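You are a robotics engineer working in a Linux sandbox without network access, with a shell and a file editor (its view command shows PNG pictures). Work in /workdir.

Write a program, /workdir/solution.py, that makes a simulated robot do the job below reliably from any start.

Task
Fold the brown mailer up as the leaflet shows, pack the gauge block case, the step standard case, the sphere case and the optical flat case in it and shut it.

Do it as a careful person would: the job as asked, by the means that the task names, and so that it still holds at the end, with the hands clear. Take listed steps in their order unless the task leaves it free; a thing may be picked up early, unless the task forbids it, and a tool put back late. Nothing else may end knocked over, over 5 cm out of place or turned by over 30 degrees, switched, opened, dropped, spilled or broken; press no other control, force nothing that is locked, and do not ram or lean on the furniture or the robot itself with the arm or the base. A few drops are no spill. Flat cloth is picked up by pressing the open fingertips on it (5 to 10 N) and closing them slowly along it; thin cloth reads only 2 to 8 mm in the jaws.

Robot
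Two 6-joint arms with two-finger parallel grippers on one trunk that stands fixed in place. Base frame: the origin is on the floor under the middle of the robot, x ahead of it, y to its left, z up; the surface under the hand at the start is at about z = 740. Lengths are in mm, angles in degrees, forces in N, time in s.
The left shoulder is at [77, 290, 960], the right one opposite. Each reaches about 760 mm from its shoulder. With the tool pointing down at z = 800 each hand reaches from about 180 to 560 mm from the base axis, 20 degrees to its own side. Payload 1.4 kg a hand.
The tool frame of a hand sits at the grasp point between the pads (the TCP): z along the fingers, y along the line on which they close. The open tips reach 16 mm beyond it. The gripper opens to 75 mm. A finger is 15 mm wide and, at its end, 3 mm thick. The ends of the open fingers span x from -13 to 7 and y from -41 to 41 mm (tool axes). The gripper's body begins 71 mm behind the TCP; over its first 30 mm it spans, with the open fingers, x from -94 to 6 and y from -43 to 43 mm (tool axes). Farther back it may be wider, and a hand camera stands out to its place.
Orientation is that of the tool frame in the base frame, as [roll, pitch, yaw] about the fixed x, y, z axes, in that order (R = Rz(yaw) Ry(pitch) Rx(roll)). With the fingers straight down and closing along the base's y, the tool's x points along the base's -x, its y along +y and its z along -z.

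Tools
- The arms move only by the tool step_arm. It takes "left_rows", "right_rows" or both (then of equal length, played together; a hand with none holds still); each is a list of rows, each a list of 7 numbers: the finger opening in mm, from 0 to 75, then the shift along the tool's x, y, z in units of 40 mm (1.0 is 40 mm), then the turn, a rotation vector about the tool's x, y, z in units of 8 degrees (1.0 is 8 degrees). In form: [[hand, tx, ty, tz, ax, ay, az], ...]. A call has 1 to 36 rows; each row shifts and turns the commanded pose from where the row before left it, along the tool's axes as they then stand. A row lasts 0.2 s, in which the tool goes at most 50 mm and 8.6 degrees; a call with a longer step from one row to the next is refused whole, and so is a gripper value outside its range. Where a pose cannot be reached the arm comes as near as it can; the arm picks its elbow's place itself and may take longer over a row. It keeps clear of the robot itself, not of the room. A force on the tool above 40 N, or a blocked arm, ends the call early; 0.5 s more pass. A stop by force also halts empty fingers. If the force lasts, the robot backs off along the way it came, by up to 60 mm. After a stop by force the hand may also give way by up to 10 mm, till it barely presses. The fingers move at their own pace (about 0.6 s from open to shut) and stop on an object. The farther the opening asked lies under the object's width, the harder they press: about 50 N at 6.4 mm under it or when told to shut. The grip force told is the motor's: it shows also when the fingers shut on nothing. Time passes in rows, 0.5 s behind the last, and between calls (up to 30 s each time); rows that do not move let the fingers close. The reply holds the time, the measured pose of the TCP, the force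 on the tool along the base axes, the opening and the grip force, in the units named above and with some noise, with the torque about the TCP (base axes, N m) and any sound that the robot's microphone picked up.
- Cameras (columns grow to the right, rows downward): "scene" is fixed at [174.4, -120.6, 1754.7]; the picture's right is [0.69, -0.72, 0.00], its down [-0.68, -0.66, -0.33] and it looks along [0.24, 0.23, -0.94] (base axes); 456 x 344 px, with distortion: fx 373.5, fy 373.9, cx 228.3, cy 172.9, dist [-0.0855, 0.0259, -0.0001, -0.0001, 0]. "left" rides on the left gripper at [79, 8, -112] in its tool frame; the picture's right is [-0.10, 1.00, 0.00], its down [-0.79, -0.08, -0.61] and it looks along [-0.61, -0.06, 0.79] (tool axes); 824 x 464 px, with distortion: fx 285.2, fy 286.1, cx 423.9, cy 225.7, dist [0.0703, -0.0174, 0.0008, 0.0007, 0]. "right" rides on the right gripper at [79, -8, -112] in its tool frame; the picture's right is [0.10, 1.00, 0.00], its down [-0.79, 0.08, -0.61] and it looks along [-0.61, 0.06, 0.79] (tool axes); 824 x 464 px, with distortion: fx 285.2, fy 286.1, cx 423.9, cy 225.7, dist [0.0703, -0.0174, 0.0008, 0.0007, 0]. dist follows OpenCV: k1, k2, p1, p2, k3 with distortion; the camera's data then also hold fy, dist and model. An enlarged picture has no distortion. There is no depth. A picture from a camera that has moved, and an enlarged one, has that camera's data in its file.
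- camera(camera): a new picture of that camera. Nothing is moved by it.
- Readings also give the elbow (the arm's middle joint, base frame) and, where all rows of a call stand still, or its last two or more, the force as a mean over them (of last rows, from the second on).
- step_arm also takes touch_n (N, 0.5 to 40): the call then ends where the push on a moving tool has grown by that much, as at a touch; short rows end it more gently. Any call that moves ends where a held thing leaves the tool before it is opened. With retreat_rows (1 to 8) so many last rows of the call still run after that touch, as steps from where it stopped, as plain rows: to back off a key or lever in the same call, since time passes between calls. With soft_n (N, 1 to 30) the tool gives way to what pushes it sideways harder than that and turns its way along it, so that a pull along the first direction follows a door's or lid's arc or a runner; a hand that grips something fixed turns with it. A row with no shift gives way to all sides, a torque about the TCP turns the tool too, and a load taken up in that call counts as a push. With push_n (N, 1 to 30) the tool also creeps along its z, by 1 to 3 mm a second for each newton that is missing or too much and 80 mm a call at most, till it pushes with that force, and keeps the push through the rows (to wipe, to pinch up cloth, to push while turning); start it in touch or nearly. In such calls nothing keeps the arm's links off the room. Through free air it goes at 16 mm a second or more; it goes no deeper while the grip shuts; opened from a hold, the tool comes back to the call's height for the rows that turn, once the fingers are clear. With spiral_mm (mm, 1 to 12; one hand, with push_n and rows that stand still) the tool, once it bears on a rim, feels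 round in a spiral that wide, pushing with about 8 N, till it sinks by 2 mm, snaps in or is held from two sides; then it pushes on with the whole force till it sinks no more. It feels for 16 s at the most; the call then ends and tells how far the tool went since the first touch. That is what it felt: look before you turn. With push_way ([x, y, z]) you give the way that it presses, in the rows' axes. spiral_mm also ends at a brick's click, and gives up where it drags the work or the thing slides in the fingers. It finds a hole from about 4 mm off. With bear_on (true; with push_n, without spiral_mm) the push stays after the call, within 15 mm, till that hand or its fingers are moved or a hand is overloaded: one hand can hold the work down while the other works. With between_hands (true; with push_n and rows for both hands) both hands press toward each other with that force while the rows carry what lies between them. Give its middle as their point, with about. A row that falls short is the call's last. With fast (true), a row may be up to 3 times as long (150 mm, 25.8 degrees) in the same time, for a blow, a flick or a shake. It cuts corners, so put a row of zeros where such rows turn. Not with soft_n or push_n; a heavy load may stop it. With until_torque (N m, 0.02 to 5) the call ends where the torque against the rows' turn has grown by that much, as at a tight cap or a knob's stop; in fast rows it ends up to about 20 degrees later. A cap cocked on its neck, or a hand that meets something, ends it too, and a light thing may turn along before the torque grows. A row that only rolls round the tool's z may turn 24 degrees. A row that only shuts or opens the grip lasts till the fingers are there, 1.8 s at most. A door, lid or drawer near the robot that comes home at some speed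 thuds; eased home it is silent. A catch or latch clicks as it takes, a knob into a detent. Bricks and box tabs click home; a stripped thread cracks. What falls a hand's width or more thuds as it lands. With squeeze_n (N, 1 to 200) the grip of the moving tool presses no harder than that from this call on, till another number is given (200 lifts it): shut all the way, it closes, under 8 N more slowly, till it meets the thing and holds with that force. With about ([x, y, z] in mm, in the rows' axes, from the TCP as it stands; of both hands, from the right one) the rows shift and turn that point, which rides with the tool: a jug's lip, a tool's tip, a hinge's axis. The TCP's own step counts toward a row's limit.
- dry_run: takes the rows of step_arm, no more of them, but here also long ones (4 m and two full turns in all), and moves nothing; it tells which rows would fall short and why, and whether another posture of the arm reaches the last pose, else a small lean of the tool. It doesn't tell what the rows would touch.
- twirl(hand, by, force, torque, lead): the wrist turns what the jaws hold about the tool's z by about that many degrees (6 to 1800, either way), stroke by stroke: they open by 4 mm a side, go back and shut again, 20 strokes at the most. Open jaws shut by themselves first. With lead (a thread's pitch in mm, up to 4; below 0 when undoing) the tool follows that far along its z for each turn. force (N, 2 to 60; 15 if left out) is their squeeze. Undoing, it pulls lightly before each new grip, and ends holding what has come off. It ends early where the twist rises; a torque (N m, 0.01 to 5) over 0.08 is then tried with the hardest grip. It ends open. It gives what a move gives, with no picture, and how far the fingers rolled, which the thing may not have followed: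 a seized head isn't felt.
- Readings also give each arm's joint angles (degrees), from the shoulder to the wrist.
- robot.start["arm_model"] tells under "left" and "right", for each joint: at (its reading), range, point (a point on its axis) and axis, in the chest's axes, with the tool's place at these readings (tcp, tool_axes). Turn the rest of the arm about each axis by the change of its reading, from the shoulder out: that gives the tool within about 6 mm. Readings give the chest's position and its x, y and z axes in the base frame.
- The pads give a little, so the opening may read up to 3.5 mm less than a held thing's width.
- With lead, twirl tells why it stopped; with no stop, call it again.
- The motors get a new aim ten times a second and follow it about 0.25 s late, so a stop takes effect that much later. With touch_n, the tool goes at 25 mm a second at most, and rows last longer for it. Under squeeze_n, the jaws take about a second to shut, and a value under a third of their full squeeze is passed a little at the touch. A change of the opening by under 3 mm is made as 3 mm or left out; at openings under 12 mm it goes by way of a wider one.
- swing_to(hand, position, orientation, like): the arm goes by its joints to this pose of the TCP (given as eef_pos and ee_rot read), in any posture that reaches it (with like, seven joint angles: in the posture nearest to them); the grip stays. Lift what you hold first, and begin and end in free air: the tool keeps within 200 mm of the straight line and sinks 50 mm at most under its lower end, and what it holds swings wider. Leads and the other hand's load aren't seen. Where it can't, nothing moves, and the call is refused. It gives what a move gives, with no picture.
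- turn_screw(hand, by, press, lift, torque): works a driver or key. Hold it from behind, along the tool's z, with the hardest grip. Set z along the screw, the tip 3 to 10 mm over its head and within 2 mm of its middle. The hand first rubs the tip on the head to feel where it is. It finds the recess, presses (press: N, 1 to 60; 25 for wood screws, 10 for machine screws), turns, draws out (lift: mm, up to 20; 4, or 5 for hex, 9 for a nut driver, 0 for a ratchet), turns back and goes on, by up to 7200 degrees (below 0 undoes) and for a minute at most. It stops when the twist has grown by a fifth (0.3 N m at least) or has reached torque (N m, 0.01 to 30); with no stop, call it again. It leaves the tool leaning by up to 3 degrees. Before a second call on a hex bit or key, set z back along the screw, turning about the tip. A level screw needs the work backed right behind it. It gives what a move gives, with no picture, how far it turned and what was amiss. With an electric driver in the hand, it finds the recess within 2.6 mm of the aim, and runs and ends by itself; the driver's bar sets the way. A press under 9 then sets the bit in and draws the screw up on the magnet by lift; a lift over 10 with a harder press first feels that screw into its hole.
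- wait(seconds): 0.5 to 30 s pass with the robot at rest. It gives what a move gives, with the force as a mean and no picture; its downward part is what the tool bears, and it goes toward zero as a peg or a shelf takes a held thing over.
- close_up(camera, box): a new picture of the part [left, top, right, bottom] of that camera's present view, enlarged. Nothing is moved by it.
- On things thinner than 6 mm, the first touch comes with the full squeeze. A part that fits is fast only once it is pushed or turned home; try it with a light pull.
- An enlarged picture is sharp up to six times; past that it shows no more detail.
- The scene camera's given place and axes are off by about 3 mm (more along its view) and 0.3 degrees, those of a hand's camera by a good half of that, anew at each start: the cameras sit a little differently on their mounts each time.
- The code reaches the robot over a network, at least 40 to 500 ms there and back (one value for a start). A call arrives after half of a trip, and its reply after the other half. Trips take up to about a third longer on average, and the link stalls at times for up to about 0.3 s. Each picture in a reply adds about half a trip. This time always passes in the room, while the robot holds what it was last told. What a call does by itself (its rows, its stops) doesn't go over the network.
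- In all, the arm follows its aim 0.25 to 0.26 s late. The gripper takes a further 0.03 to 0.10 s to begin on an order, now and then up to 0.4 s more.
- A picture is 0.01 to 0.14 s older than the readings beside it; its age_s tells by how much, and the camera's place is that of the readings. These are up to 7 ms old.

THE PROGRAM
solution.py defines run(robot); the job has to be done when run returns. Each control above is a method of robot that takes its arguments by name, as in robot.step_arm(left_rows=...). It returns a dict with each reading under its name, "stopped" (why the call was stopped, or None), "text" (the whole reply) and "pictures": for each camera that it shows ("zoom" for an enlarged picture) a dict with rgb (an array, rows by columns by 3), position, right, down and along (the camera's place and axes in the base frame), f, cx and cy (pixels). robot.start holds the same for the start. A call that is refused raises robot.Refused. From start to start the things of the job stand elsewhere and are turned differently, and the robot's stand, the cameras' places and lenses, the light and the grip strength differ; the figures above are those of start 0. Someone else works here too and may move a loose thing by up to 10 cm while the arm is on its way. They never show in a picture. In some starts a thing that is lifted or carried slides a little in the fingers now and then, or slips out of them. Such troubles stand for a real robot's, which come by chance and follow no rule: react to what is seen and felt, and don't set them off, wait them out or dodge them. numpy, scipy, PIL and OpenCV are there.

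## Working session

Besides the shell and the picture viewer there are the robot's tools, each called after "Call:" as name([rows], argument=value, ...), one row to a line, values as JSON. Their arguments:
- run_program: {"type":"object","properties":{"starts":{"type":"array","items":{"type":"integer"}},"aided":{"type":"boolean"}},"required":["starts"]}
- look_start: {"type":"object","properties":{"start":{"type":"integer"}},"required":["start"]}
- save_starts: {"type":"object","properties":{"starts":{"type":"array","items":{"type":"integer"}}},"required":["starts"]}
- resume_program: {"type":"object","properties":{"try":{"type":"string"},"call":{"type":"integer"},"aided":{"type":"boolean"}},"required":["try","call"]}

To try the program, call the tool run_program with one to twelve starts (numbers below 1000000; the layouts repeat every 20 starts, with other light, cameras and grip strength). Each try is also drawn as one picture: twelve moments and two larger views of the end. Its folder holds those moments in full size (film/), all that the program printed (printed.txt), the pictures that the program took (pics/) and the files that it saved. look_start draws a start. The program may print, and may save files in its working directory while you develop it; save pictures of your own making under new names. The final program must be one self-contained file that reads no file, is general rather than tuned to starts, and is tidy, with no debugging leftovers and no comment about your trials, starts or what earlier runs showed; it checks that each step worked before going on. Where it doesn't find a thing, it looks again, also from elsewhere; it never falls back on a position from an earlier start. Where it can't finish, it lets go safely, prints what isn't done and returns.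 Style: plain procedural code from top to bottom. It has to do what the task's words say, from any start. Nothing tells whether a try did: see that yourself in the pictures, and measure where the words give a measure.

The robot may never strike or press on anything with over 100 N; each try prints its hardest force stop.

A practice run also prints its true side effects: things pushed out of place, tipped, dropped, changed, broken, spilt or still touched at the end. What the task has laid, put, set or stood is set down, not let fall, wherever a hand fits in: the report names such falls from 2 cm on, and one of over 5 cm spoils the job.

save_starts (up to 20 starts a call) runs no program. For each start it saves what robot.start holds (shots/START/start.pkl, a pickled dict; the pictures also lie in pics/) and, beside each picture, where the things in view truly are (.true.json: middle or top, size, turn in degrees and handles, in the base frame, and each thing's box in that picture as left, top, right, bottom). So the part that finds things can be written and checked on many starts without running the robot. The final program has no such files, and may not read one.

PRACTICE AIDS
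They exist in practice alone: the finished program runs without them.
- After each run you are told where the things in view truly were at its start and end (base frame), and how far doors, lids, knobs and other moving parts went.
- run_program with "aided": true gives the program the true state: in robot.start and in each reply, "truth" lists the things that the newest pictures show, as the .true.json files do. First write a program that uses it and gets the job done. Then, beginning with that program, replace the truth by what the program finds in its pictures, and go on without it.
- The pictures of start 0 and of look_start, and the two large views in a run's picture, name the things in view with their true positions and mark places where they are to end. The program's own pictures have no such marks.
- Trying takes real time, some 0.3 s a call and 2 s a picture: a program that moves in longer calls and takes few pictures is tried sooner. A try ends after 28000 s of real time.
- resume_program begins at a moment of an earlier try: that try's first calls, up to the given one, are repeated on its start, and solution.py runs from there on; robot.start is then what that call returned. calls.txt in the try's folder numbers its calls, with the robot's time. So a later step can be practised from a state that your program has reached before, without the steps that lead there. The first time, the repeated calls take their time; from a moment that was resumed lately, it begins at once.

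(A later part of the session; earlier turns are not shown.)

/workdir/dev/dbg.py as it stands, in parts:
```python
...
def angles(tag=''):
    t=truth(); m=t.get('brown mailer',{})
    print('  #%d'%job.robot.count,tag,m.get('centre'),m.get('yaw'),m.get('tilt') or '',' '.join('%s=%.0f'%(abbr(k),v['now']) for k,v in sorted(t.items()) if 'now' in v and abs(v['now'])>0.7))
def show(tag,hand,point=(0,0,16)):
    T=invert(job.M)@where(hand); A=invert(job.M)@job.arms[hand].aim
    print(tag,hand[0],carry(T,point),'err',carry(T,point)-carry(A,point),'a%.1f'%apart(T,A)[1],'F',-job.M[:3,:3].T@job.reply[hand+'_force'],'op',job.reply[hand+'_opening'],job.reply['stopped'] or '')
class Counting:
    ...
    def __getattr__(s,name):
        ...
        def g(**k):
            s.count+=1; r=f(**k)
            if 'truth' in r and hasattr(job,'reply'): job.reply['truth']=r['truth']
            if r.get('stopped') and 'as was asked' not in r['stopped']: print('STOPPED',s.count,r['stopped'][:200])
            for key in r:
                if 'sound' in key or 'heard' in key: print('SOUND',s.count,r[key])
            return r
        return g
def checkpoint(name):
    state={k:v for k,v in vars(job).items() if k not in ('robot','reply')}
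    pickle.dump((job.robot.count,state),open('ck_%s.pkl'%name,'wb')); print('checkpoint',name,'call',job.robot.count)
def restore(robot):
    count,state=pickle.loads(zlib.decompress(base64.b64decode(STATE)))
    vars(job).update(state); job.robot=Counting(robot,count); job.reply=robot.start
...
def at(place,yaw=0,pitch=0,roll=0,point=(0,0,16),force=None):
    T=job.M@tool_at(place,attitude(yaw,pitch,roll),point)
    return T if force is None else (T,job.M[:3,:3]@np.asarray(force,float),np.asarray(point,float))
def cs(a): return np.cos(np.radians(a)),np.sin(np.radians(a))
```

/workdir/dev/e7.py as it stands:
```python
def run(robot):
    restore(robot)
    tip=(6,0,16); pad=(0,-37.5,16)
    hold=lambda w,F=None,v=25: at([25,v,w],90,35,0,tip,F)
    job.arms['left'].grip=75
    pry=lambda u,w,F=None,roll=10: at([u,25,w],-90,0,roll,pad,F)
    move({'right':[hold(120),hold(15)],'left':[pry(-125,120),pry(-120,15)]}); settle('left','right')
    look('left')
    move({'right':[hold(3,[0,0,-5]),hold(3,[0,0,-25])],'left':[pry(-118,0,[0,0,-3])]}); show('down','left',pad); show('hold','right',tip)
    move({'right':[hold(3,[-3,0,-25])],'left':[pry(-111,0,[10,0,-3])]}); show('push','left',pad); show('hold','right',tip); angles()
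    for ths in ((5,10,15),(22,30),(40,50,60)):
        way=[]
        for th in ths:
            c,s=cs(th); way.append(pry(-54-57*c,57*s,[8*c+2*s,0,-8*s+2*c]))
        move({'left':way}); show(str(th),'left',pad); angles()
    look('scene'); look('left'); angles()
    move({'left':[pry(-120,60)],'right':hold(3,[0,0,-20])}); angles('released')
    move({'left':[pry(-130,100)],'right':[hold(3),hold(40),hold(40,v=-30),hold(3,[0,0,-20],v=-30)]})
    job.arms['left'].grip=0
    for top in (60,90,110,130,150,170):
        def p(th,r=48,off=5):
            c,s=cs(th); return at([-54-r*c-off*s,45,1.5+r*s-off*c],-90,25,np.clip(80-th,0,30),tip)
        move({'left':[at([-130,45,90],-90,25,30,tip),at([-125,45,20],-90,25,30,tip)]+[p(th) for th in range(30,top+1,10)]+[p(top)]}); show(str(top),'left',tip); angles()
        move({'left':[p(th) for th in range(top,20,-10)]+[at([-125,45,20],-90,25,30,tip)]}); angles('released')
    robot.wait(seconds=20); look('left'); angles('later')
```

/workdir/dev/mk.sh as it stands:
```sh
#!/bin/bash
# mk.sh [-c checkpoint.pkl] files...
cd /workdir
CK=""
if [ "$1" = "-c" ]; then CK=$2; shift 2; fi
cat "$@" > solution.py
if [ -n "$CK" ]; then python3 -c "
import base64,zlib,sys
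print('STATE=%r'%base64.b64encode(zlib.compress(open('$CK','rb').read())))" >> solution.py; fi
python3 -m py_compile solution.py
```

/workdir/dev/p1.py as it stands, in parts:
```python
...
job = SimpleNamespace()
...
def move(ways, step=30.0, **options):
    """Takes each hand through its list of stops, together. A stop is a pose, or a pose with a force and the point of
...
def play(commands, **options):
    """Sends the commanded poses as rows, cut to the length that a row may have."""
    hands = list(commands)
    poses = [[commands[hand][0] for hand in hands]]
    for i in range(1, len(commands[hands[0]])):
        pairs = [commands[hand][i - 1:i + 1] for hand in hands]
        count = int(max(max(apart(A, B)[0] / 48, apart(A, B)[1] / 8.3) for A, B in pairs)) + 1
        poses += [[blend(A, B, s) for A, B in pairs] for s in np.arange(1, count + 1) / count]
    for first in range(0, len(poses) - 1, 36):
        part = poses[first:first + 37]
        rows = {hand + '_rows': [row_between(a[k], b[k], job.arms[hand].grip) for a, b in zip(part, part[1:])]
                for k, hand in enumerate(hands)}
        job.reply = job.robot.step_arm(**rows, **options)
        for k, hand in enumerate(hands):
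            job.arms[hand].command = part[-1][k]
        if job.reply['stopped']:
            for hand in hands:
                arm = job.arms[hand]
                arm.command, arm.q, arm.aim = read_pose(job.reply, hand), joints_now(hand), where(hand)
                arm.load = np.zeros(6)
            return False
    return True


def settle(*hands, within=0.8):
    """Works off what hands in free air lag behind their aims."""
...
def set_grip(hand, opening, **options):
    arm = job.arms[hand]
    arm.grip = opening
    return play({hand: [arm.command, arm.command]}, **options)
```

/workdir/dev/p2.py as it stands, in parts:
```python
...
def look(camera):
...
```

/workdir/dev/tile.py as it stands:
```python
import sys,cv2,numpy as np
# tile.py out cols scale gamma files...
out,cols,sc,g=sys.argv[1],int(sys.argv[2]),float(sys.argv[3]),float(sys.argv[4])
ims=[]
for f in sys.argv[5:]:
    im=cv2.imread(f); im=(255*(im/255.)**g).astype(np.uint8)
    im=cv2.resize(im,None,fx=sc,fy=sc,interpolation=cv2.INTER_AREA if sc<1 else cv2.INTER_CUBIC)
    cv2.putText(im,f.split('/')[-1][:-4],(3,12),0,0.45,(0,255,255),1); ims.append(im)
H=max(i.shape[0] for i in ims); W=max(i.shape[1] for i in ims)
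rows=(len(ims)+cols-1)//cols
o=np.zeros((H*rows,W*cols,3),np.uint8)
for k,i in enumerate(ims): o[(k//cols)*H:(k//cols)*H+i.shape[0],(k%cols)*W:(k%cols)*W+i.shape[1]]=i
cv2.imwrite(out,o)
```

View /workdir/runs/012_start0/film.png

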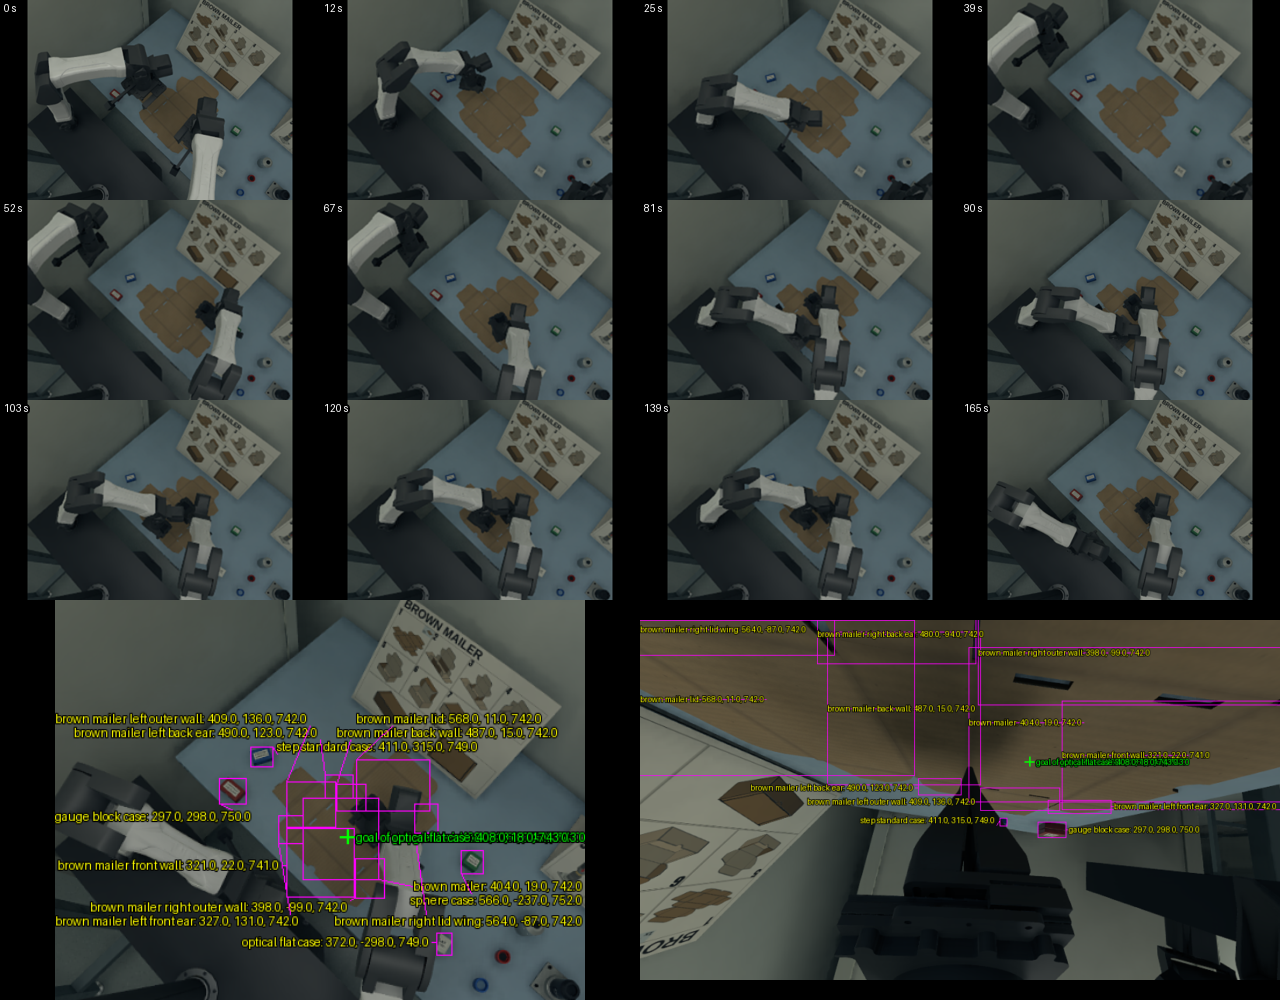

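```bash
cd /workdir; tail -30 runs/012_start0/calls.txt | cut -c1-300; grep -rhi "short\|clear of" runs/*/printed.txt | cut -c1-400 | head
```

```text
40 75.5 s step_arm
41 80.6 s step_arm
42 81.5 s step_arm
43 82.6 s step_arm
44 83.6 s step_arm
45 84.6 s step_arm
46 84.9 s camera
47 86.2 s step_arm
48 87.2 s step_arm
49 88.2 s step_arm
50 89.2 s step_arm
51 90.2 s step_arm
52 90.5 s camera
53 90.9 s camera
54 92.3 s step_arm
55 95.8 s step_arm
56 97.1 s step_arm
57 98.7 s step_arm
58 103.0 s step_arm
59 106.1 s step_arm
60 110.9 s step_arm
61 114.4 s step_arm
62 119.6 s step_arm
63 123.5 s step_arm
64 129.0 s step_arm
65 133.3 s step_arm
66 139.0 s step_arm
67 143.8 s step_arm
68 164.7 s wait
69 165.1 s camera
{'stopped': None, 'text': 'left hand would fall short: row 1 (row 1: joint 4 at its end (1 is at the shoulder); short by 2.0 mm and 64.0 degrees; no clear posture reaches the last pose from here)', 'left hand would fall short': 'row 1 (row 1: joint 4 at its end (1 is at the shoulder); short by 2.0 mm and 64.0 degrees; no clear posture reaches the last pose from here)', 'pictures': {}}
```

```bash
cd /workdir; python3 - <<'EOF'
s=open('dev/dbg.py').read()
s=s.replace("""            for key in r:
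                if 'sound' in key or 'heard' in key: print('SOUND',s.count,r[key])
""","""            for key in r:
                if not (key in ('t','stopped','text','pictures','truth','chest position','chest axes') or key.split('_')[-1] in ('pos','rot','force','torque','opening','joint angles','elbow')): print('NOTE',s.count,key,':',str(r[key])[:260])
""")
open('dev/dbg.py','w').write(s)
s=open('dev/e7.py').read()
s=s[:s.index("    for ths in")]+"    print(job.reply['text'])\n"
open('dev/e7b.py','w').write(s)
EOF
dev/mk.sh -c runs/011_start0/ck_cal.pkl dev/p1.py dev/p2.py dev/dbg.py dev/e7b.py
```

```text
(no output)
```

Call:
resume_program(try="011_start0", call=40)

```text
start 0: the program ran to its end; ended at 88 s after 8 calls; force stops 0; side effects: cal box front is still touched; picture: runs/013_start0/film.png
truly, at the start (base frame, mm): brown mailer middle [403.0, 18.0, 741.0], turned -92.0 degrees; gauge block case middle [297.0, 298.0, 750.0], turned -86.0 degrees; brown mailer inside top [407.0, 18.0, 743.0], turned -92.0 degrees; step standard case middle [411.0, 315.0, 749.0], turned 153.0 degrees; sphere case middle [566.0, -237.0, 752.0], turned 96.0 degrees; optical flat case middle [372.0, -298.0, 749.0], turned -82.0 degrees; brown mailer right front ear middle [317.0, -87.0, 741.0], turned to -0.0 degrees (shut 90.0, open 0.0); brown mailer right wall top middle [397.0, -132.0, 741.0], turned to 0.0 degrees (shut 90.0, open 0.0); brown mailer right inner wall middle [395.0, -163.0, 741.0], turned to 0.0 degrees (shut 90.0, open 0.0); brown mailer right outer wall middle [398.0, -99.0, 741.0], turned to -0.0 degrees (shut 90.0, open 0.0); brown mailer left front ear middle [326.0, 130.0, 741.0], turned to -0.0 degrees (shut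 90.0, open 0.0); brown mailer front wall middle [321.0, 22.0, 741.0], turned to 0.0 degrees (shut 90.0, open 0.0); brown mailer left outer wall middle [408.0, 136.0, 741.0], turned to -0.0 degrees (shut 90.0, open 0.0); brown mailer left wall top middle [410.0, 168.0, 741.0], turned to 0.0 degrees (shut 90.0, open 0.0); brown mailer left inner wall middle [411.0, 200.0, 741.0], turned to 0.0 degrees (shut 90.0, open 0.0); brown mailer right back ear middle [480.0, -94.0, 741.0], turned to 0.0 degrees (shut 90.0, open 0.0)
truly, at the end (base frame, mm): brown mailer middle [406.0, 18.0, 742.0], turned -92.0 degrees; gauge block case middle [297.0, 298.0, 750.0], turned -86.0 degrees; brown mailer inside top [410.0, 18.0, 743.0], turned -92.0 degrees; step standard case middle [411.0, 315.0, 749.0], turned 153.0 degrees; sphere case middle [566.0, -237.0, 752.0], turned 96.0 degrees; optical flat case middle [372.0, -298.0, 749.0], turned -82.0 degrees; brown mailer front wall middle [323.0, 21.0, 742.0], turned to -0.0 degrees (shut 90.0, open 0.0); brown mailer back wall middle [489.0, 14.0, 741.0], turned to -0.0 degrees (shut 90.0, open 0.0); brown mailer left front ear middle [329.0, 130.0, 742.0], turned to 0.0 degrees (shut 90.0, open 0.0); brown mailer left outer wall middle [411.0, 135.0, 742.0], turned to 0.0 degrees (shut 90.0, open 0.0); brown mailer left back ear middle [492.0, 123.0, 742.0], turned to 0.0 degrees (shut 90.0, open 0.0); brown mailer right front ear middle [320.0, -87.0, 742.0], turned to 0.0 degrees (shut 90.0, open 0.0); brown mailer left wall top middle [412.0, 167.0, 742.0], turned to -0.0 degrees (shut 90.0, open 0.0); brown mailer right outer wall middle [401.0, -100.0, 742.0], turned to 0.0 degrees (shut 90.0, open 0.0); brown mailer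 right back ear middle [483.0, -94.0, 742.0], turned to 0.0 degrees (shut 90.0, open 0.0); brown mailer lid middle [570.0, 11.0, 741.0], turned to 0.0 degrees (shut 90.0, open 0.0)
truly, parts that move: brown mailer right front ear turns from 90 (shut) to 0 (open) degrees: -0 at the start, -0 to -0 on the way, 0 at the end; brown mailer right wall top turns from 90 (shut) to 0 (open) degrees: 0 at the start, 0 to 0 on the way, 0 at the end; brown mailer right inner wall turns from 90 (shut) to 0 (open) degrees: 0 at the start, 0 to 0 on the way, 0 at the end; brown mailer right outer wall turns from 90 (shut) to 0 (open) degrees: -0 at the start, -0 to -0 on the way, 0 at the end; brown mailer left front ear turns from 90 (shut) to 0 (open) degrees: -0 at the start, -0 to -0 on the way, 0 at the end; brown mailer front wall turns from 90 (shut) to 0 (open) degrees: 0 at the start, 0 to 0 on the way, -0 at the end; brown mailer left outer wall turns from 90 (shut) to 0 (open) degrees: -0 at the start, -0 to -0 on the way, 0 at the end; brown mailer left wall top turns from 90 (shut) to 0 (open) degrees: 0 at the start, 0 to 0 on the way, -0 at the end
NOTE 43 right joints allow a turn about the tool's z of : [160.0, 0.0]
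NOTE 44 left joints allow a turn about the tool's z of : [70.0, 0.0]
NOTE 44 right joints allow a turn about the tool's z of : [160.0, 0.0]
NOTE 45 left joints allow a turn about the tool's z of : [70.0, 0.0]
NOTE 45 right joints allow a turn about the tool's z of : [160.0, 0.0]
NOTE 46 taken : 
NOTE 47 right hand out of reach, approached as far as the arm can : row 1 (row 1: the arm would meet the other arm; short by 33.0 mm and 4.0 degrees)
NOTE 47 left joints allow a turn about the tool's z of : [70.0, -10.0]
NOTE 47 right joints allow a turn about the tool's z of : [160.0, -10.0]
down l [-117.9   23.9    1.7] err [ 0.1 -1.1  1.7] a0.8 F [ 0.2  1.6 -4.7] op 74.6 
hold r [23.3 23.6 11.6] err [-1.7 -1.4  8.6] a0.6 F [ 0.2  0.  -0.2] op 0.0 
NOTE 48 left hand out of reach, approached as far as the arm can : row 1 (row 1: the arm would meet the other arm; short by 22.0 mm and 4.0 degrees)
NOTE 48 right hand out of reach, approached as far as the arm can : row 1 (row 1: the arm would meet the other arm; short by 13.0 mm and 3.0 degrees)
NOTE 48 left joints allow a turn about the tool's z of : [70.0, 0.0]
NOTE 48 right joints allow a turn about the tool's z of : [160.0, 0.0]
push l [-105.6   20.9    2.3] err [ 5.4 -4.1  2.3] a2.7 F [ 0.9 -1.4 -0.1] op 74.6 
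hold r [23.2 23.7 11.6] err [-1.8 -1.3  8.6] a0.6 F [0.1 0.  0.6] op 0.0 
  #48  None None  
t: 87.4
left_eef_pos: [331.1, 46.3, 765.3]
left_ee_rot: [170.3, 0.4, 88.0]
left_force: [-0.9, 1.4, 0.1]
left_torque: [0.01, 0.02, 0.04]
left_opening: 74.6
left_gripper_force: 0.1
left_joint angles: [50.7, 38.0, 0.0, 106.7, 28.7, 97.0, -41.7]
left_elbow: [174.9, 159.1, 1168.0]
left hand out of reach, approached as far as the arm can: row 1 (row 1: the arm would meet the other arm; short by 22.0 mm and 4.0 degrees)
right_eef_pos: [426.5, 32.1, 768.8]
right_ee_rot: [173.9, 34.8, -97.9]
right_force: [-0.1, 0.0, -0.6]
right_torque: [0.04, -0.05, -0.03]
right_opening: 0.0
right_gripper_force: 35.5
right_joint angles: [35.9, 49.9, 0.0, 85.3, 23.7, 61.1, -42.6]
right_elbow: [240.0, -170.2, 1129.9]
right hand out of reach, approached as far as the arm can: row 1 (row 1: the arm would meet the other arm; short by 13.0 mm and 3.0 degrees)
left joints allow a turn about the tool's z of: [70.0, 0.0]
right joints allow a turn about the tool's z of: [160.0, 0.0]
chest position: [-0.0, 0.1, 959.9]
chest axes: [[1.0, 0.0, 0.0], [0.0, 1.0, 0.0], [0.0, 0.0, 1.0]]
```

```bash
cd /workdir; python3 - <<'EOF'
s=open('dev/p1.py').read()
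s=s.replace("""        if job.reply['stopped']:
""","""        if job.reply['stopped'] or any('out of reach' in key for key in job.reply):
""")
open('dev/p1.py','w').write(s)
s=open('dev/dbg.py').read()
s=s.replace("if not (key in ('t',","if not ('joints allow' in key or key in ('taken','t',")
open('dev/dbg.py','w').write(s)
EOF
cat > dev/e8.py <<'EOF'
def run(robot):
    restore(robot)
    tip=(6,0,16)
    job.arms['left'].grip=72
    far=lambda w,F=None,roll=2.5,op=72: at([-44,35,w],-90,0,roll,(0,op/2+1,16),F)
    move({'left':[far(120),far(15)]}); settle('left')
    look('left')
    move({'left':[far(3,[0,0,-5]),far(3,[0,0,-20],1)]}); show('down','left',(0,37,16)); show('down','left',(0,-36,16))
    job.arms['left'].grip=0
    move({'left':[far(3,[0,0,-20],1,66)]*6},squeeze_n=9); show('shut','left',(0,34,16)); print(job.reply['left_gripper_force']); angles()
    for roll in (-10,-20,-35,-50):
        move({'left':[far(3,[0,0,-20],roll,64)]}); show(str(roll),'left',(0,33,16)); angles(); look('left')
    look('scene'); look('left')
    set_grip('left',75,squeeze_n=200); angles('open')
    move({'left':[far(3,None,-50,75),far(40,None,-50,75),far(100,None,0,75)]}); look('left'); angles('released')
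    checkpoint('pried')
    job.arms['left'].grip=0
    hold=lambda w,F=None,v=-30: at([40,v,w],90,35,0,tip,F)
    def p(th,r=48,off=5):
        c,s=cs(th); return at([-54-r*c-off*s,45,max(8,1.5+r*s-off*c)],-90,35,np.clip(80-th,0,30),tip)
    move({'left':[at([-130,45,90],-90,35,30,tip),at([-125,45,10],-90,35,30,tip)],'right':[hold(120),hold(15)]}); settle('left','right')
    move({'right':[hold(3),hold(3,[0,0,-20])]})
    for top in (60,90,110,130,150,170):
        move({'left':[p(th) for th in range(10,top+1,10)]+[p(top)]}); show(str(top),'left',tip); angles()
        settle('left'); show(str(top),'left',tip); angles(); job.arms['left'].bias[:]=0
        move({'left':[p(th) for th in range(top,0,-10)]+[at([-125,45,10],-90,35,30,tip)]}); angles('released')
    robot.wait(seconds=20); look('left'); angles('later')
EOF
dev/mk.sh -c runs/011_start0/ck_cal.pkl dev/p1.py dev/p2.py dev/dbg.py dev/e8.py
```

```text
(no output)
```

Call:
resume_program(try="011_start0", call=40, aided=true)

```text
start 0: the program ran to its end; ended at 183 s after 47 calls; force stops 1, the hardest at 40 N; side effects: none; picture: runs/014_start0/film.png
truly, at the start (base frame, mm): brown mailer middle [403.0, 18.0, 741.0], turned -92.0 degrees; gauge block case middle [297.0, 298.0, 750.0], turned -86.0 degrees; brown mailer inside top [407.0, 18.0, 743.0], turned -92.0 degrees; step standard case middle [411.0, 315.0, 749.0], turned 153.0 degrees; sphere case middle [566.0, -237.0, 752.0], turned 96.0 degrees; optical flat case middle [372.0, -298.0, 749.0], turned -82.0 degrees; brown mailer right front ear middle [317.0, -87.0, 741.0], turned to -0.0 degrees (shut 90.0, open 0.0); brown mailer right wall top middle [397.0, -132.0, 741.0], turned to 0.0 degrees (shut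 90.0, open 0.0); brown mailer right inner wall middle [395.0, -163.0, 741.0], turned to 0.0 degrees (shut 90.0, open 0.0); brown mailer right outer wall middle [398.0, -99.0, 741.0], turned to -0.0 degrees (shut 90.0, open 0.0); brown mailer left front ear middle [326.0, 130.0, 741.0], turned to -0.0 degrees (shut 90.0, open 0.0); brown mailer front wall middle [321.0, 22.0, 741.0], turned to 0.0 degrees (shut 90.0, open 0.0); brown mailer left outer wall middle [408.0, 136.0, 741.0], turned to -0.0 degrees (shut 90.0, open 0.0); brown mailer left wall top middle [410.0, 168.0, 741.0], turned to 0.0 degrees (shut 90.0, open 0.0); brown mailer left inner wall middle [411.0, 200.0, 741.0], turned to 0.0 degrees (shut 90.0, open 0.0); brown mailer right back ear middle [480.0, -94.0, 741.0], turned to 0.0 degrees (shut 90.0, open 0.0)
truly, at the end (base frame, mm): brown mailer middle [424.0, 3.0, 742.0], turned -92.0 degrees; gauge block case middle [297.0, 298.0, 750.0], turned -86.0 degrees; brown mailer inside top [428.0, 3.0, 743.0], turned -92.0 degrees; step standard case middle [411.0, 315.0, 749.0], turned 153.0 degrees; sphere case middle [566.0, -237.0, 752.0], turned 96.0 degrees; optical flat case middle [372.0, -298.0, 749.0], turned -82.0 degrees; brown mailer right outer wall middle [420.0, -114.0, 742.0], turned to 0.6 degrees (shut 90.0, open 0.0); brown mailer left front ear middle [347.0, 115.0, 742.0], turned to 1.0 degrees (shut 90.0, open 0.0); brown mailer right wall top middle [418.0, -147.0, 742.0], turned to -0.1 degrees (shut 90.0, open 0.0); brown mailer front wall middle [342.0, 7.0, 742.0], turned to 0.1 degrees (shut 90.0, open 0.0); brown mailer right front ear middle [338.0, -102.0, 742.0], turned to 1.0 degrees (shut 90.0, open 0.0);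 brown mailer right back ear middle [501.0, -109.0, 742.0], turned to 0.4 degrees (shut 90.0, open 0.0); brown mailer back wall middle [508.0, 0.0, 742.0], turned to -0.2 degrees (shut 90.0, open 0.0); brown mailer right inner wall middle [417.0, -178.0, 742.0], turned to -0.1 degrees (shut 90.0, open 0.0); brown mailer left outer wall middle [429.0, 121.0, 742.0], turned to 0.6 degrees (shut 90.0, open 0.0); brown mailer right lid wing middle [585.0, -102.0, 742.0], turned to 0.1 degrees (shut 90.0, open 0.0)
truly, parts that move: brown mailer right front ear turns from 90 (shut) to 0 (open) degrees: -0 at the start, -0 to 1 on the way, 1 at the end; brown mailer right wall top turns from 90 (shut) to 0 (open) degrees: 0 at the start, -0.1 to 0 on the way, -0.1 at the end; brown mailer right inner wall turns from 90 (shut) to 0 (open) degrees: 0 at the start, -0.1 to 0 on the way, -0.1 at the end; brown mailer right outer wall turns from 90 (shut) to 0 (open) degrees: -0 at the start, -0 to 0.7 on the way, 0.6 at the end; brown mailer left front ear turns from 90 (shut) to 0 (open) degrees: -0 at the start, -0 to 1 on the way, 1 at the end; brown mailer front wall turns from 90 (shut) to 0 (open) degrees: 0 at the start, 0 to 0.8 on the way, 0.1 at the end; brown mailer left outer wall turns from 90 (shut) to 0 (open) degrees: -0 at the start, -0 to 0.7 on the way, 0.6 at the end; brown mailer left wall top turns from 90 (shut) to 0 (open) degrees: 0 at the start, 0 to 0 on the way, -0 at the end
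.   14.8] err [0. 0. 0.] a0.0 F [-0.7 -0.1  1.1] op 0.0 
  #66  [424.0, 3.0, 742.0] -92.0  Lfrear=1 Rfrear=1
90 l [-55.1  30.   14.8] err [0. 0. 0.] a0.0 F [-0.7 -0.1  1.1] op 0.0 
  #66  [424.0, 3.0, 742.0] -92.0  Lfrear=1 Rfrear=1
NOTE 67 stops so far : 1, the hardest at 40 N
  #67 released [424.0, 3.0, 742.0] -92.0  Lfrear=1 Rfrear=1
NOTE 68 stops so far : 1, the hardest at 40 N
110 l [-43.4  42.4  49.8] err [-1.1 -2.6  1.5] a0.9 F [0.1 0.  0.9] op 0.0 
  #68  [424.0, 3.0, 742.0] -92.0  Lfrear=1 Rfrear=1
NOTE 69 stops so far : 1, the hardest at 40 N
110 l [-42.4  45.2  48.9] err [-0.1  0.2  0.6] a0.3 F [ 1.7 -0.5  0.2] op 0.0 
  #69  [424.0, 3.0, 742.0] -92.0  Lfrear=1 Rfrear=1
NOTE 70 stops so far : 1, the hardest at 40 N
  #70 released [424.0, 3.0, 742.0] -92.0  Lfrear=1 Rfrear=1
NOTE 71 stops so far : 1, the hardest at 40 N
130 l [-26.9  41.4  43.2] err [ 0.1 -3.6  1.7] a0.9 F [ 1.3  0.  -0.3] op 0.0 
  #71  [424.0, 3.0, 742.0] -92.0  Lfrear=1 Rfrear=1
NOTE 72 stops so far : 1, the hardest at 40 N
130 l [-26.8  44.4  41.9] err [ 0.2 -0.6  0.4] a0.5 F [0.2 0.6 0. ] op 0.0 
  #72  [424.0, 3.0, 742.0] -92.0  Lfrear=1 Rfrear=1
NOTE 73 stops so far : 1, the hardest at 40 N
  #73 released [424.0, 3.0, 742.0] -92.0  Lfrear=1 Rfrear=1
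NOTE 74 stops so far : 1, the hardest at 40 N
150 l [-18.2  43.6  33.3] err [-3.3 -1.4  3.4] a0.5 F [ 0.3 -0.5 -0.5] op 0.0 
  #74  [424.0, 3.0, 742.0] -92.0  Lfrear=1 Rfrear=1
NOTE 75 stops so far : 1, the hardest at 40 N
NOTE 76 stops so far : 1, the hardest at 40 N
NOTE 77 stops so far : 1, the hardest at 40 N
NOTE 78 stops so far : 1, the hardest at 40 N
150 l [-15.2  45.5  30.6] err [-0.3  0.5  0.7] a0.3 F [-0.5 -0.   0.9] op 0.0 
  #78  [424.0, 3.0, 742.0] -92.0  Lfrear=1 Rfrear=1
NOTE 79 stops so far : 1, the hardest at 40 N
  #79 released [424.0, 3.0, 742.0] -92.0  Lfrear=1 Rfrear=1
NOTE 80 stops so far : 1, the hardest at 40 N
170 l [-7.6 42.7 17.5] err [-0.  -2.3  2.8] a0.6 F [-0.2  0.5  0.1] op 0.0 
  #80  [424.0, 3.0, 742.0] -92.0  Lfrear=1 Rfrear=1
NOTE 81 stops so far : 1, the hardest at 40 N
NOTE 82 stops so far : 1, the hardest at 40 N
NOTE 83 stops so far : 1, the hardest at 40 N
NOTE 84 stops so far : 1, the hardest at 40 N
170 l [-7.9 45.1 13.9] err [-0.3  0.1 -0.9] a0.2 F [-0.6  0.4  0.7] op 0.0 
  #84  [424.0, 3.0, 742.0] -92.0  Lfrear=1 Rfrear=1
NOTE 85 stops so far : 1, the hardest at 40 N
  #85 released [424.0, 3.0, 742.0] -92.0  Lfrear=1 Rfrear=1
  #86 later [424.0, 3.0, 742.0] -92.0  Lfrear=1 Rfrear=1
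```

```bash
cd /workdir; sed -i "s/key in ('taken',/key in ('taken','stops so far',/" dev/dbg.py; grep -v "stops so far" runs/014_start0/printed.txt | head -32; ls runs/014_start0/pics
```

```text
down l [-48.8  35.7   2.6] err [-4.8  0.7 -0.4] a1.1 F [  1.5  -0.8 -17.4] op 72.2 
down l [-121.8   35.9    2.7] err [-4.8  0.9  0.9] a1.1 F [  1.5  -0.8 -17.4] op 72.2 
NOTE 48 left_mean force : [-0.66, -0.27, 19.09]
NOTE 48 right_mean force : [-0.35, 0.3, -0.09]
shut l [-47.6  35.1   2.9] err [-3.6  0.1 -0.1] a0.8 F [  0.7   0.9 -18.9] op 58.5 
14.7
  #48  [402.0, 18.0, 742.0] -92.0  
-10 l [-43.9  34.    1. ] err [ 0.1 -1.  -2. ] a0.3 F [  0.   -0.6 -17.8] op 43.3 
  #49  [402.0, 18.0, 742.0] -92.0  
-20 l [-33.4  31.8  -5.1] err [10.6 -3.2 -8.1] a2.2 F [  1.6  -1.1 -15.5] op 13.9 
  #51  [398.0, 17.0, 742.0] -92.0  
-35 l [-16.4  19.2 -21.9] err [ 27.6 -15.8 -24.9] a7.7 F [  5.4  -4.9 -16.6] op 0.0 
  #53  [396.0, 17.0, 742.0] -92.0  
-50 l [  4.3   6.3 -24.5] err [ 48.3 -28.7 -27.5] a25.3 F [  3.7  -2.  -20. ] op 0.0 
  #55  [405.0, 11.0, 742.0] -92.0  
STOPPED 59 stopped in row 1 (left hand): the force on the tool passed its limit at 40 N (the readings are from after the stop); the commanded pose is now the measured one
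NOTE 59 left_mean force : [-6.64, 3.2, 23.46]
NOTE 59 right_mean force : [0.24, 0.25, -0.04]
NOTE 59 stopped in row 1 (left hand) : the force on the tool passed its limit at 40 N (the readings are from after the stop); the commanded pose is now the measured one
  #59 open [423.0, 4.0, 742.0] -92.0  front=1 Lfrear=1 Rfrear=1
NOTE 60 left hand out of reach, approached as far as the arm can : row 1 (row 1: joint 4 at its end (1 is at the shoulder); short by 39.0 mm and 8.0 degrees)
  #61 released [424.0, 3.0, 742.0] -92.0  Lfrear=1 Rfrear=1
checkpoint pried call 61
NOTE 62 left hand out of reach, approached as far as the arm can : row 1 (row 1: joint 4 at its end (1 is at the shoulder); short by 5.0 mm and 4.0 degrees)
NOTE 63 right hand out of reach, approached as far as the arm can : row 13 (row 13: the arm would meet the other arm; short by 4.0 mm and 1.0 degrees)
NOTE 64 left hand out of reach, approached as far as the arm can : row 1 (row 1: joint 4 at its end (1 is at the shoulder); short by 1.0 mm and 4.0 degrees)
60 l [-56.9  29.2  19.1] err [0. 0. 0.] a0.0 F [ 1.2 -2.9  1.2] op 0.0 
  #64  [424.0, 3.0, 742.0] -92.0  Lfrear=1 Rfrear=1
60 l [-56.9  29.2  19.1] err [0. 0. 0.] a0.0 F [ 1.2 -2.9  1.2] op 0.0 
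  #64  [424.0, 3.0, 742.0] -92.0  Lfrear=1 Rfrear=1
NOTE 65 left hand out of reach, approached as far as the arm can : row 1 (row 1: joint 4 at its end (1 is at the shoulder); short by 1.0 mm and 4.0 degrees)
  #65 released [424.0, 3.0, 742.0] -92.0  Lfrear=1 Rfrear=1
060_left.json
060_left.png
065_left.json
065_left.png
068_left.json
068_left.png
070_left.json
070_left.png
072_left.json
072_left.png
073_scene.json
073_scene.png
074_left.json
074_left.png
077_left.json
077_left.png
112_left.json
112_left.png
```

```bash
cd /workdir; cat > dev/e7.py <<'EOF'
def run(robot):
    restore(robot)
    tip=(6,0,16); pad=(6,-37.5,16)
    hold=lambda w,F=None,v=25: at([45,v,w],90,40,-10,tip,F)
    job.arms['left'].grip=75
    pry=lambda u,w,F=None,roll=10: at([u,25,w],-90,30,roll,pad,F)
    move({'right':[hold(120),hold(15)],'left':[pry(-125,120),pry(-120,15)]}); settle('left','right')
    look('left')
    move({'right':[hold(3,[0,0,-5]),hold(3,[0,0,-25])],'left':[pry(-118,0,[0,0,-5])]}); show('down','left',pad); show('hold','right',tip)
    move({'right':[hold(3,[-3,0,-25])],'left':[pry(-111,0,[10,0,-4])]}); show('push','left',pad); show('hold','right',tip); angles()
    for ths in ((5,10,15),(22,30),(40,50,60)):
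        way=[]
        for th in ths:
            c,s=cs(th); way.append(pry(-54-57*c,57*s,[8*c+2*s,0,-8*s+2*c]))
        move({'left':way}); show(str(th),'left',pad); angles()
    look('scene'); look('left'); angles()
    move({'left':[pry(-120,60)],'right':hold(3,[0,0,-20])}); angles('released')
    move({'left':[pry(-130,100)],'right':[hold(3),hold(40),hold(40,v=-50),hold(3,v=-50),hold(3,[0,0,-20],v=-50)]})
    checkpoint('pried')
    job.arms['left'].grip=0
    def p(th,r=48,off=5):
        c,s=cs(th); return at([-54-r*c-off*s,45,max(8,1.5+r*s-off*c)],-90,35,np.clip(80-th,0,30),tip)
    move({'left':[at([-130,45,90],-90,35,30,tip),at([-125,45,10],-90,35,30,tip)]})
    for top in (60,90,110,130,150,170):
        move({'left':[p(th) for th in range(10,top+1,10)]+[p(top)]}); show(str(top),'left',tip); angles()
        settle('left'); show(str(top),'left',tip); angles(); job.arms['left'].bias[:]=0
        move({'left':[p(th) for th in range(top,0,-10)]+[at([-125,45,10],-90,35,30,tip)]}); angles('released')
    robot.wait(seconds=20); look('left'); angles('later')
EOF
dev/mk.sh -c runs/011_start0/ck_cal.pkl dev/p1.py dev/p2.py dev/dbg.py dev/e7.py
```

```text
(no output)
```

Call:
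resume_program(try="011_start0", call=40, aided=true)

```text
start 0: the program ran to its end; ended at 182 s after 38 calls; force stops 0; side effects: cal box is still touched; picture: runs/015_start0/film.png
truly, at the start (base frame, mm): brown mailer middle [403.0, 18.0, 741.0], turned -92.0 degrees; gauge block case middle [297.0, 298.0, 750.0], turned -86.0 degrees; brown mailer inside top [407.0, 18.0, 743.0], turned -92.0 degrees; step standard case middle [411.0, 315.0, 749.0], turned 153.0 degrees; sphere case middle [566.0, -237.0, 752.0], turned 96.0 degrees; optical flat case middle [372.0, -298.0, 749.0], turned -82.0 degrees; brown mailer right front ear middle [317.0, -87.0, 741.0], turned to -0.0 degrees (shut 90.0, open 0.0); brown mailer right wall top middle [397.0, -132.0, 741.0], turned to 0.0 degrees (shut 90.0, open 0.0); brown mailer right inner wall middle [395.0, -163.0, 741.0], turned to 0.0 degrees (shut 90.0, open 0.0); brown mailer right outer wall middle [398.0, -99.0, 741.0], turned to -0.0 degrees (shut 90.0, open 0.0); brown mailer left front ear middle [326.0, 130.0, 741.0], turned to -0.0 degrees (shut 90.0, open 0.0); brown mailer front wall middle [321.0, 22.0, 741.0], turned to 0.0 degrees (shut 90.0, open 0.0); brown mailer left outer wall middle [408.0, 136.0, 741.0], turned to -0.0 degrees (shut 90.0, open 0.0); brown mailer left wall top middle [410.0, 168.0, 741.0], turned to 0.0 degrees (shut 90.0, open 0.0); brown mailer left inner wall middle [411.0, 200.0, 741.0], turned to 0.0 degrees (shut 90.0, open 0.0); brown mailer right back ear middle [480.0, -94.0, 741.0], turned to 0.0 degrees (shut 90.0, open 0.0)
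truly, at the end (base frame, mm): brown mailer middle [405.0, 22.0, 741.0], turned -92.0 degrees; gauge block case middle [297.0, 298.0, 750.0], turned -86.0 degrees; brown mailer inside top [409.0, 22.0, 743.0], turned -92.0 degrees; step standard case middle [411.0, 315.0, 749.0], turned 153.0 degrees; sphere case middle [566.0, -237.0, 752.0], turned 96.0 degrees; optical flat case middle [372.0, -298.0, 749.0], turned -82.0 degrees; brown mailer right outer wall middle [400.0, -95.0, 742.0], turned to 0.1 degrees (shut 90.0, open 0.0); brown mailer right back ear middle [482.0, -90.0, 742.0], turned to 0.1 degrees (shut 90.0, open 0.0); brown mailer front wall middle [322.0, 25.0, 742.0], turned to -0.0 degrees (shut 90.0, open 0.0); brown mailer back wall middle [488.0, 19.0, 741.0], turned to 0.0 degrees (shut 90.0, open 0.0); brown mailer left front ear middle [328.0, 134.0, 742.0], turned to 0.0 degrees (shut 90.0, open 0.0); brown mailer right wall top middle [399.0, -128.0, 742.0], turned to -0.0 degrees (shut 90.0, open 0.0); brown mailer right inner wall middle [398.0, -159.0, 742.0], turned to -0.0 degrees (shut 90.0, open 0.0); brown mailer right front ear middle [319.0, -83.0, 742.0], turned to 0.0 degrees (shut 90.0, open 0.0); brown mailer right lid wing middle [566.0, -83.0, 742.0], turned to 0.0 degrees (shut 90.0, open 0.0); brown mailer lid middle [569.0, 15.0, 742.0], turned to -0.0 degrees (shut 90.0, open 0.0)
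truly, parts that move: brown mailer right front ear turns from 90 (shut) to 0 (open) degrees: -0 at the start, -0 to -0 on the way, 0 at the end; brown mailer right wall top turns from 90 (shut) to 0 (open) degrees: 0 at the start, 0 to 0 on the way, -0 at the end; brown mailer right inner wall turns from 90 (shut) to 0 (open) degrees: 0 at the start, 0 to 0 on the way, -0 at the end; brown mailer right outer wall turns from 90 (shut) to 0 (open) degrees: -0 at the start, -0 to 0.1 on the way, 0.1 at the end; brown mailer left front ear turns from 90 (shut) to 0 (open) degrees: -0 at the start, -0 to -0 on the way, 0 at the end; brown mailer front wall turns from 90 (shut) to 0 (open) degrees: 0 at the start, 0 to 0 on the way, -0 at the end; brown mailer left outer wall turns from 90 (shut) to 0 (open) degrees: -0 at the start, -0 to -0 on the way, 0 at the end; brown mailer left wall top turns from 90 (shut) to 0 (open) degrees: 0 at the start, 0 to 0 on the way, -0 at the end
m was blocked (hand on the other arm); the commanded pose is now the measured one
  #48  [404.0, 20.0, 741.0] -92.0  
15 l [-64.7  24.6  28.9] err [44.3 -0.4 14.2] a9.6 F [ 4.9 -1.1  3.5] op 74.1 
  #49  [405.0, 20.0, 742.0] -92.0  
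30 l [-67.9  29.   35.1] err [35.5  4.   6.6] a8.1 F [ 5.7 -1.5  3.2] op 74.1 
  #50  [405.0, 20.0, 742.0] -92.0  
60 l [-73.7  35.3  43.6] err [ 8.8 10.3 -5.8] a4.0 F [5.1 0.5 2.1] op 74.1 
  #51  [405.0, 20.0, 742.0] -92.0  
  #53  [405.0, 20.0, 742.0] -92.0  
STOPPED 54 stopped in row 4 (right hand): the arm was blocked (hand on something outside); the commanded pose is now the measured one
NOTE 54 stopped in row 4 (right hand) : the arm was blocked (hand on something outside); the commanded pose is now the measured one
  #54 released [406.0, 21.0, 742.0] -92.0  
checkpoint pried call 55
60 l [-80.4  45.4  44.9] err [2.  0.4 4.3] a1.1 F [-0.4  0.7  1.4] op 0.0 
  #57  [405.0, 22.0, 741.0] -92.0  
60 l [-82.8  45.5  40.6] err [-0.5  0.5  0.1] a0.4 F [ 1.1 -0.5 -0.3] op 0.0 
  #59  [405.0, 22.0, 741.0] -92.0  
  #60 released [405.0, 22.0, 741.0] -92.0  
90 l [-60.   43.8  47.8] err [-1.  -1.2 -1.7] a0.2 F [ 1.1 -1.  -1.3] op 0.0 
  #61  [405.0, 22.0, 741.0] -92.0  
90 l [-59.1  45.8  49.5] err [-0.1  0.8 -0. ] a0.3 F [0.1 0.  0.5] op 0.0 
  #65  [405.0, 22.0, 741.0] -92.0  
  #66 released [405.0, 22.0, 741.0] -92.0  
110 l [-42.7  45.6  48.7] err [-0.4  0.6  0.4] a0.3 F [ 0.7 -0.1  0.3] op 0.0 
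  #67  [405.0, 22.0, 741.0] -92.0  
110 l [-42.7  45.6  48.7] err [-0.4  0.6  0.4] a0.3 F [ 0.7 -0.1  0.3] op 0.0 
  #67  [405.0, 22.0, 741.0] -92.0  
  #68 released [405.0, 22.0, 741.0] -92.0  
130 l [-27.7  44.5  40.7] err [-0.7 -0.5 -0.8] a0.2 F [ 0.8  0.3 -0.4] op 0.0 
  #69  [405.0, 22.0, 741.0] -92.0  
130 l [-26.7  44.7  41.9] err [ 0.3 -0.3  0.4] a0.2 F [ 0.4 -0.2  1.4] op 0.0 
  #70  [405.0, 22.0, 741.0] -92.0  
  #71 released [405.0, 22.0, 741.0] -92.0  
150 l [-15.   44.6  30.4] err [-0.1 -0.4  0.5] a0.2 F [-0.1  0.6  0.1] op 0.0 
  #72  [405.0, 22.0, 741.0] -92.0  
150 l [-15.   44.6  30.4] err [-0.1 -0.4  0.5] a0.2 F [-0.1  0.6  0.1] op 0.0 
  #72  [405.0, 22.0, 741.0] -92.0  
  #73 released [405.0, 22.0, 741.0] -92.0  
170 l [-7.7 45.2 16.1] err [-0.1  0.2  1.4] a0.1 F [ 0.5  0.6 -1.1] op 0.0 
  #74  [405.0, 22.0, 741.0] -92.0  
170 l [-7.6 45.5 15.2] err [-0.   0.5  0.5] a0.1 F [ 0.7  0.2 -0.3] op 0.0 
  #75  [405.0, 22.0, 741.0] -92.0  
  #76 released [405.0, 22.0, 741.0] -92.0  
  #77 later [405.0, 22.0, 741.0] -92.0
```

```bash
cd /workdir; head -12 runs/015_start0/printed.txt | cut -c1-250; ls runs/015_start0/pics; python3 dev/tile.py pics/t.png 2 1 0.6 $(ls runs/015_start0/pics/*.png | head -3)
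```

```text
STOPPED 47 stopped in row 5 (right hand): the arm was blocked (hand on something outside); the commanded pose is now the measured one
NOTE 47 stopped in row 5 (right hand) : the arm was blocked (hand on something outside); the commanded pose is now the measured one
down l [-125.3   33.8    1. ] err [0. 0. 0.] a0.0 F [-0.1  1.4 -0.5] op 74.6 stopped in row 5 (right hand): the arm was blocked (hand on something outside); the commanded pose is now the measured one
hold r [43.  20.6  2.4] err [0. 0. 0.] a0.0 F [-0.4 -0.5 -0.4] op 0.0 stopped in row 5 (right hand): the arm was blocked (hand on something outside); the commanded pose is now the measured one
STOPPED 48 stopped in row 6 (right hand): the arm was blocked (hand on the other arm); the commanded pose is now the measured one
NOTE 48 stopped in row 6 (right hand) : the arm was blocked (hand on the other arm); the commanded pose is now the measured one
push l [-89.6  35.3   4.1] err [0. 0. 0.] a0.0 F [-0.1 -0.7 -2. ] op 74.6 stopped in row 6 (right hand): the arm was blocked (hand on the other arm); the commanded pose is now the measured one
hold r [44.1 23.   2.8] err [0. 0. 0.] a0.0 F [ 0.9  0.2 -0.9] op 0.0 stopped in row 6 (right hand): the arm was blocked (hand on the other arm); the commanded pose is now the measured one
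  #48  [404.0, 20.0, 741.0] -92.0  
15 l [-64.7  24.6  28.9] err [44.3 -0.4 14.2] a9.6 F [ 4.9 -1.1  3.5] op 74.1 
  #49  [405.0, 20.0, 742.0] -92.0  
30 l [-67.9  29.   35.1] err [35.5  4.   6.6] a8.1 F [ 5.7 -1.5  3.2] op 74.1 
060_left.json
060_left.png
068_scene.json
068_scene.png
069_left.json
069_left.png
103_left.json
103_left.png
```

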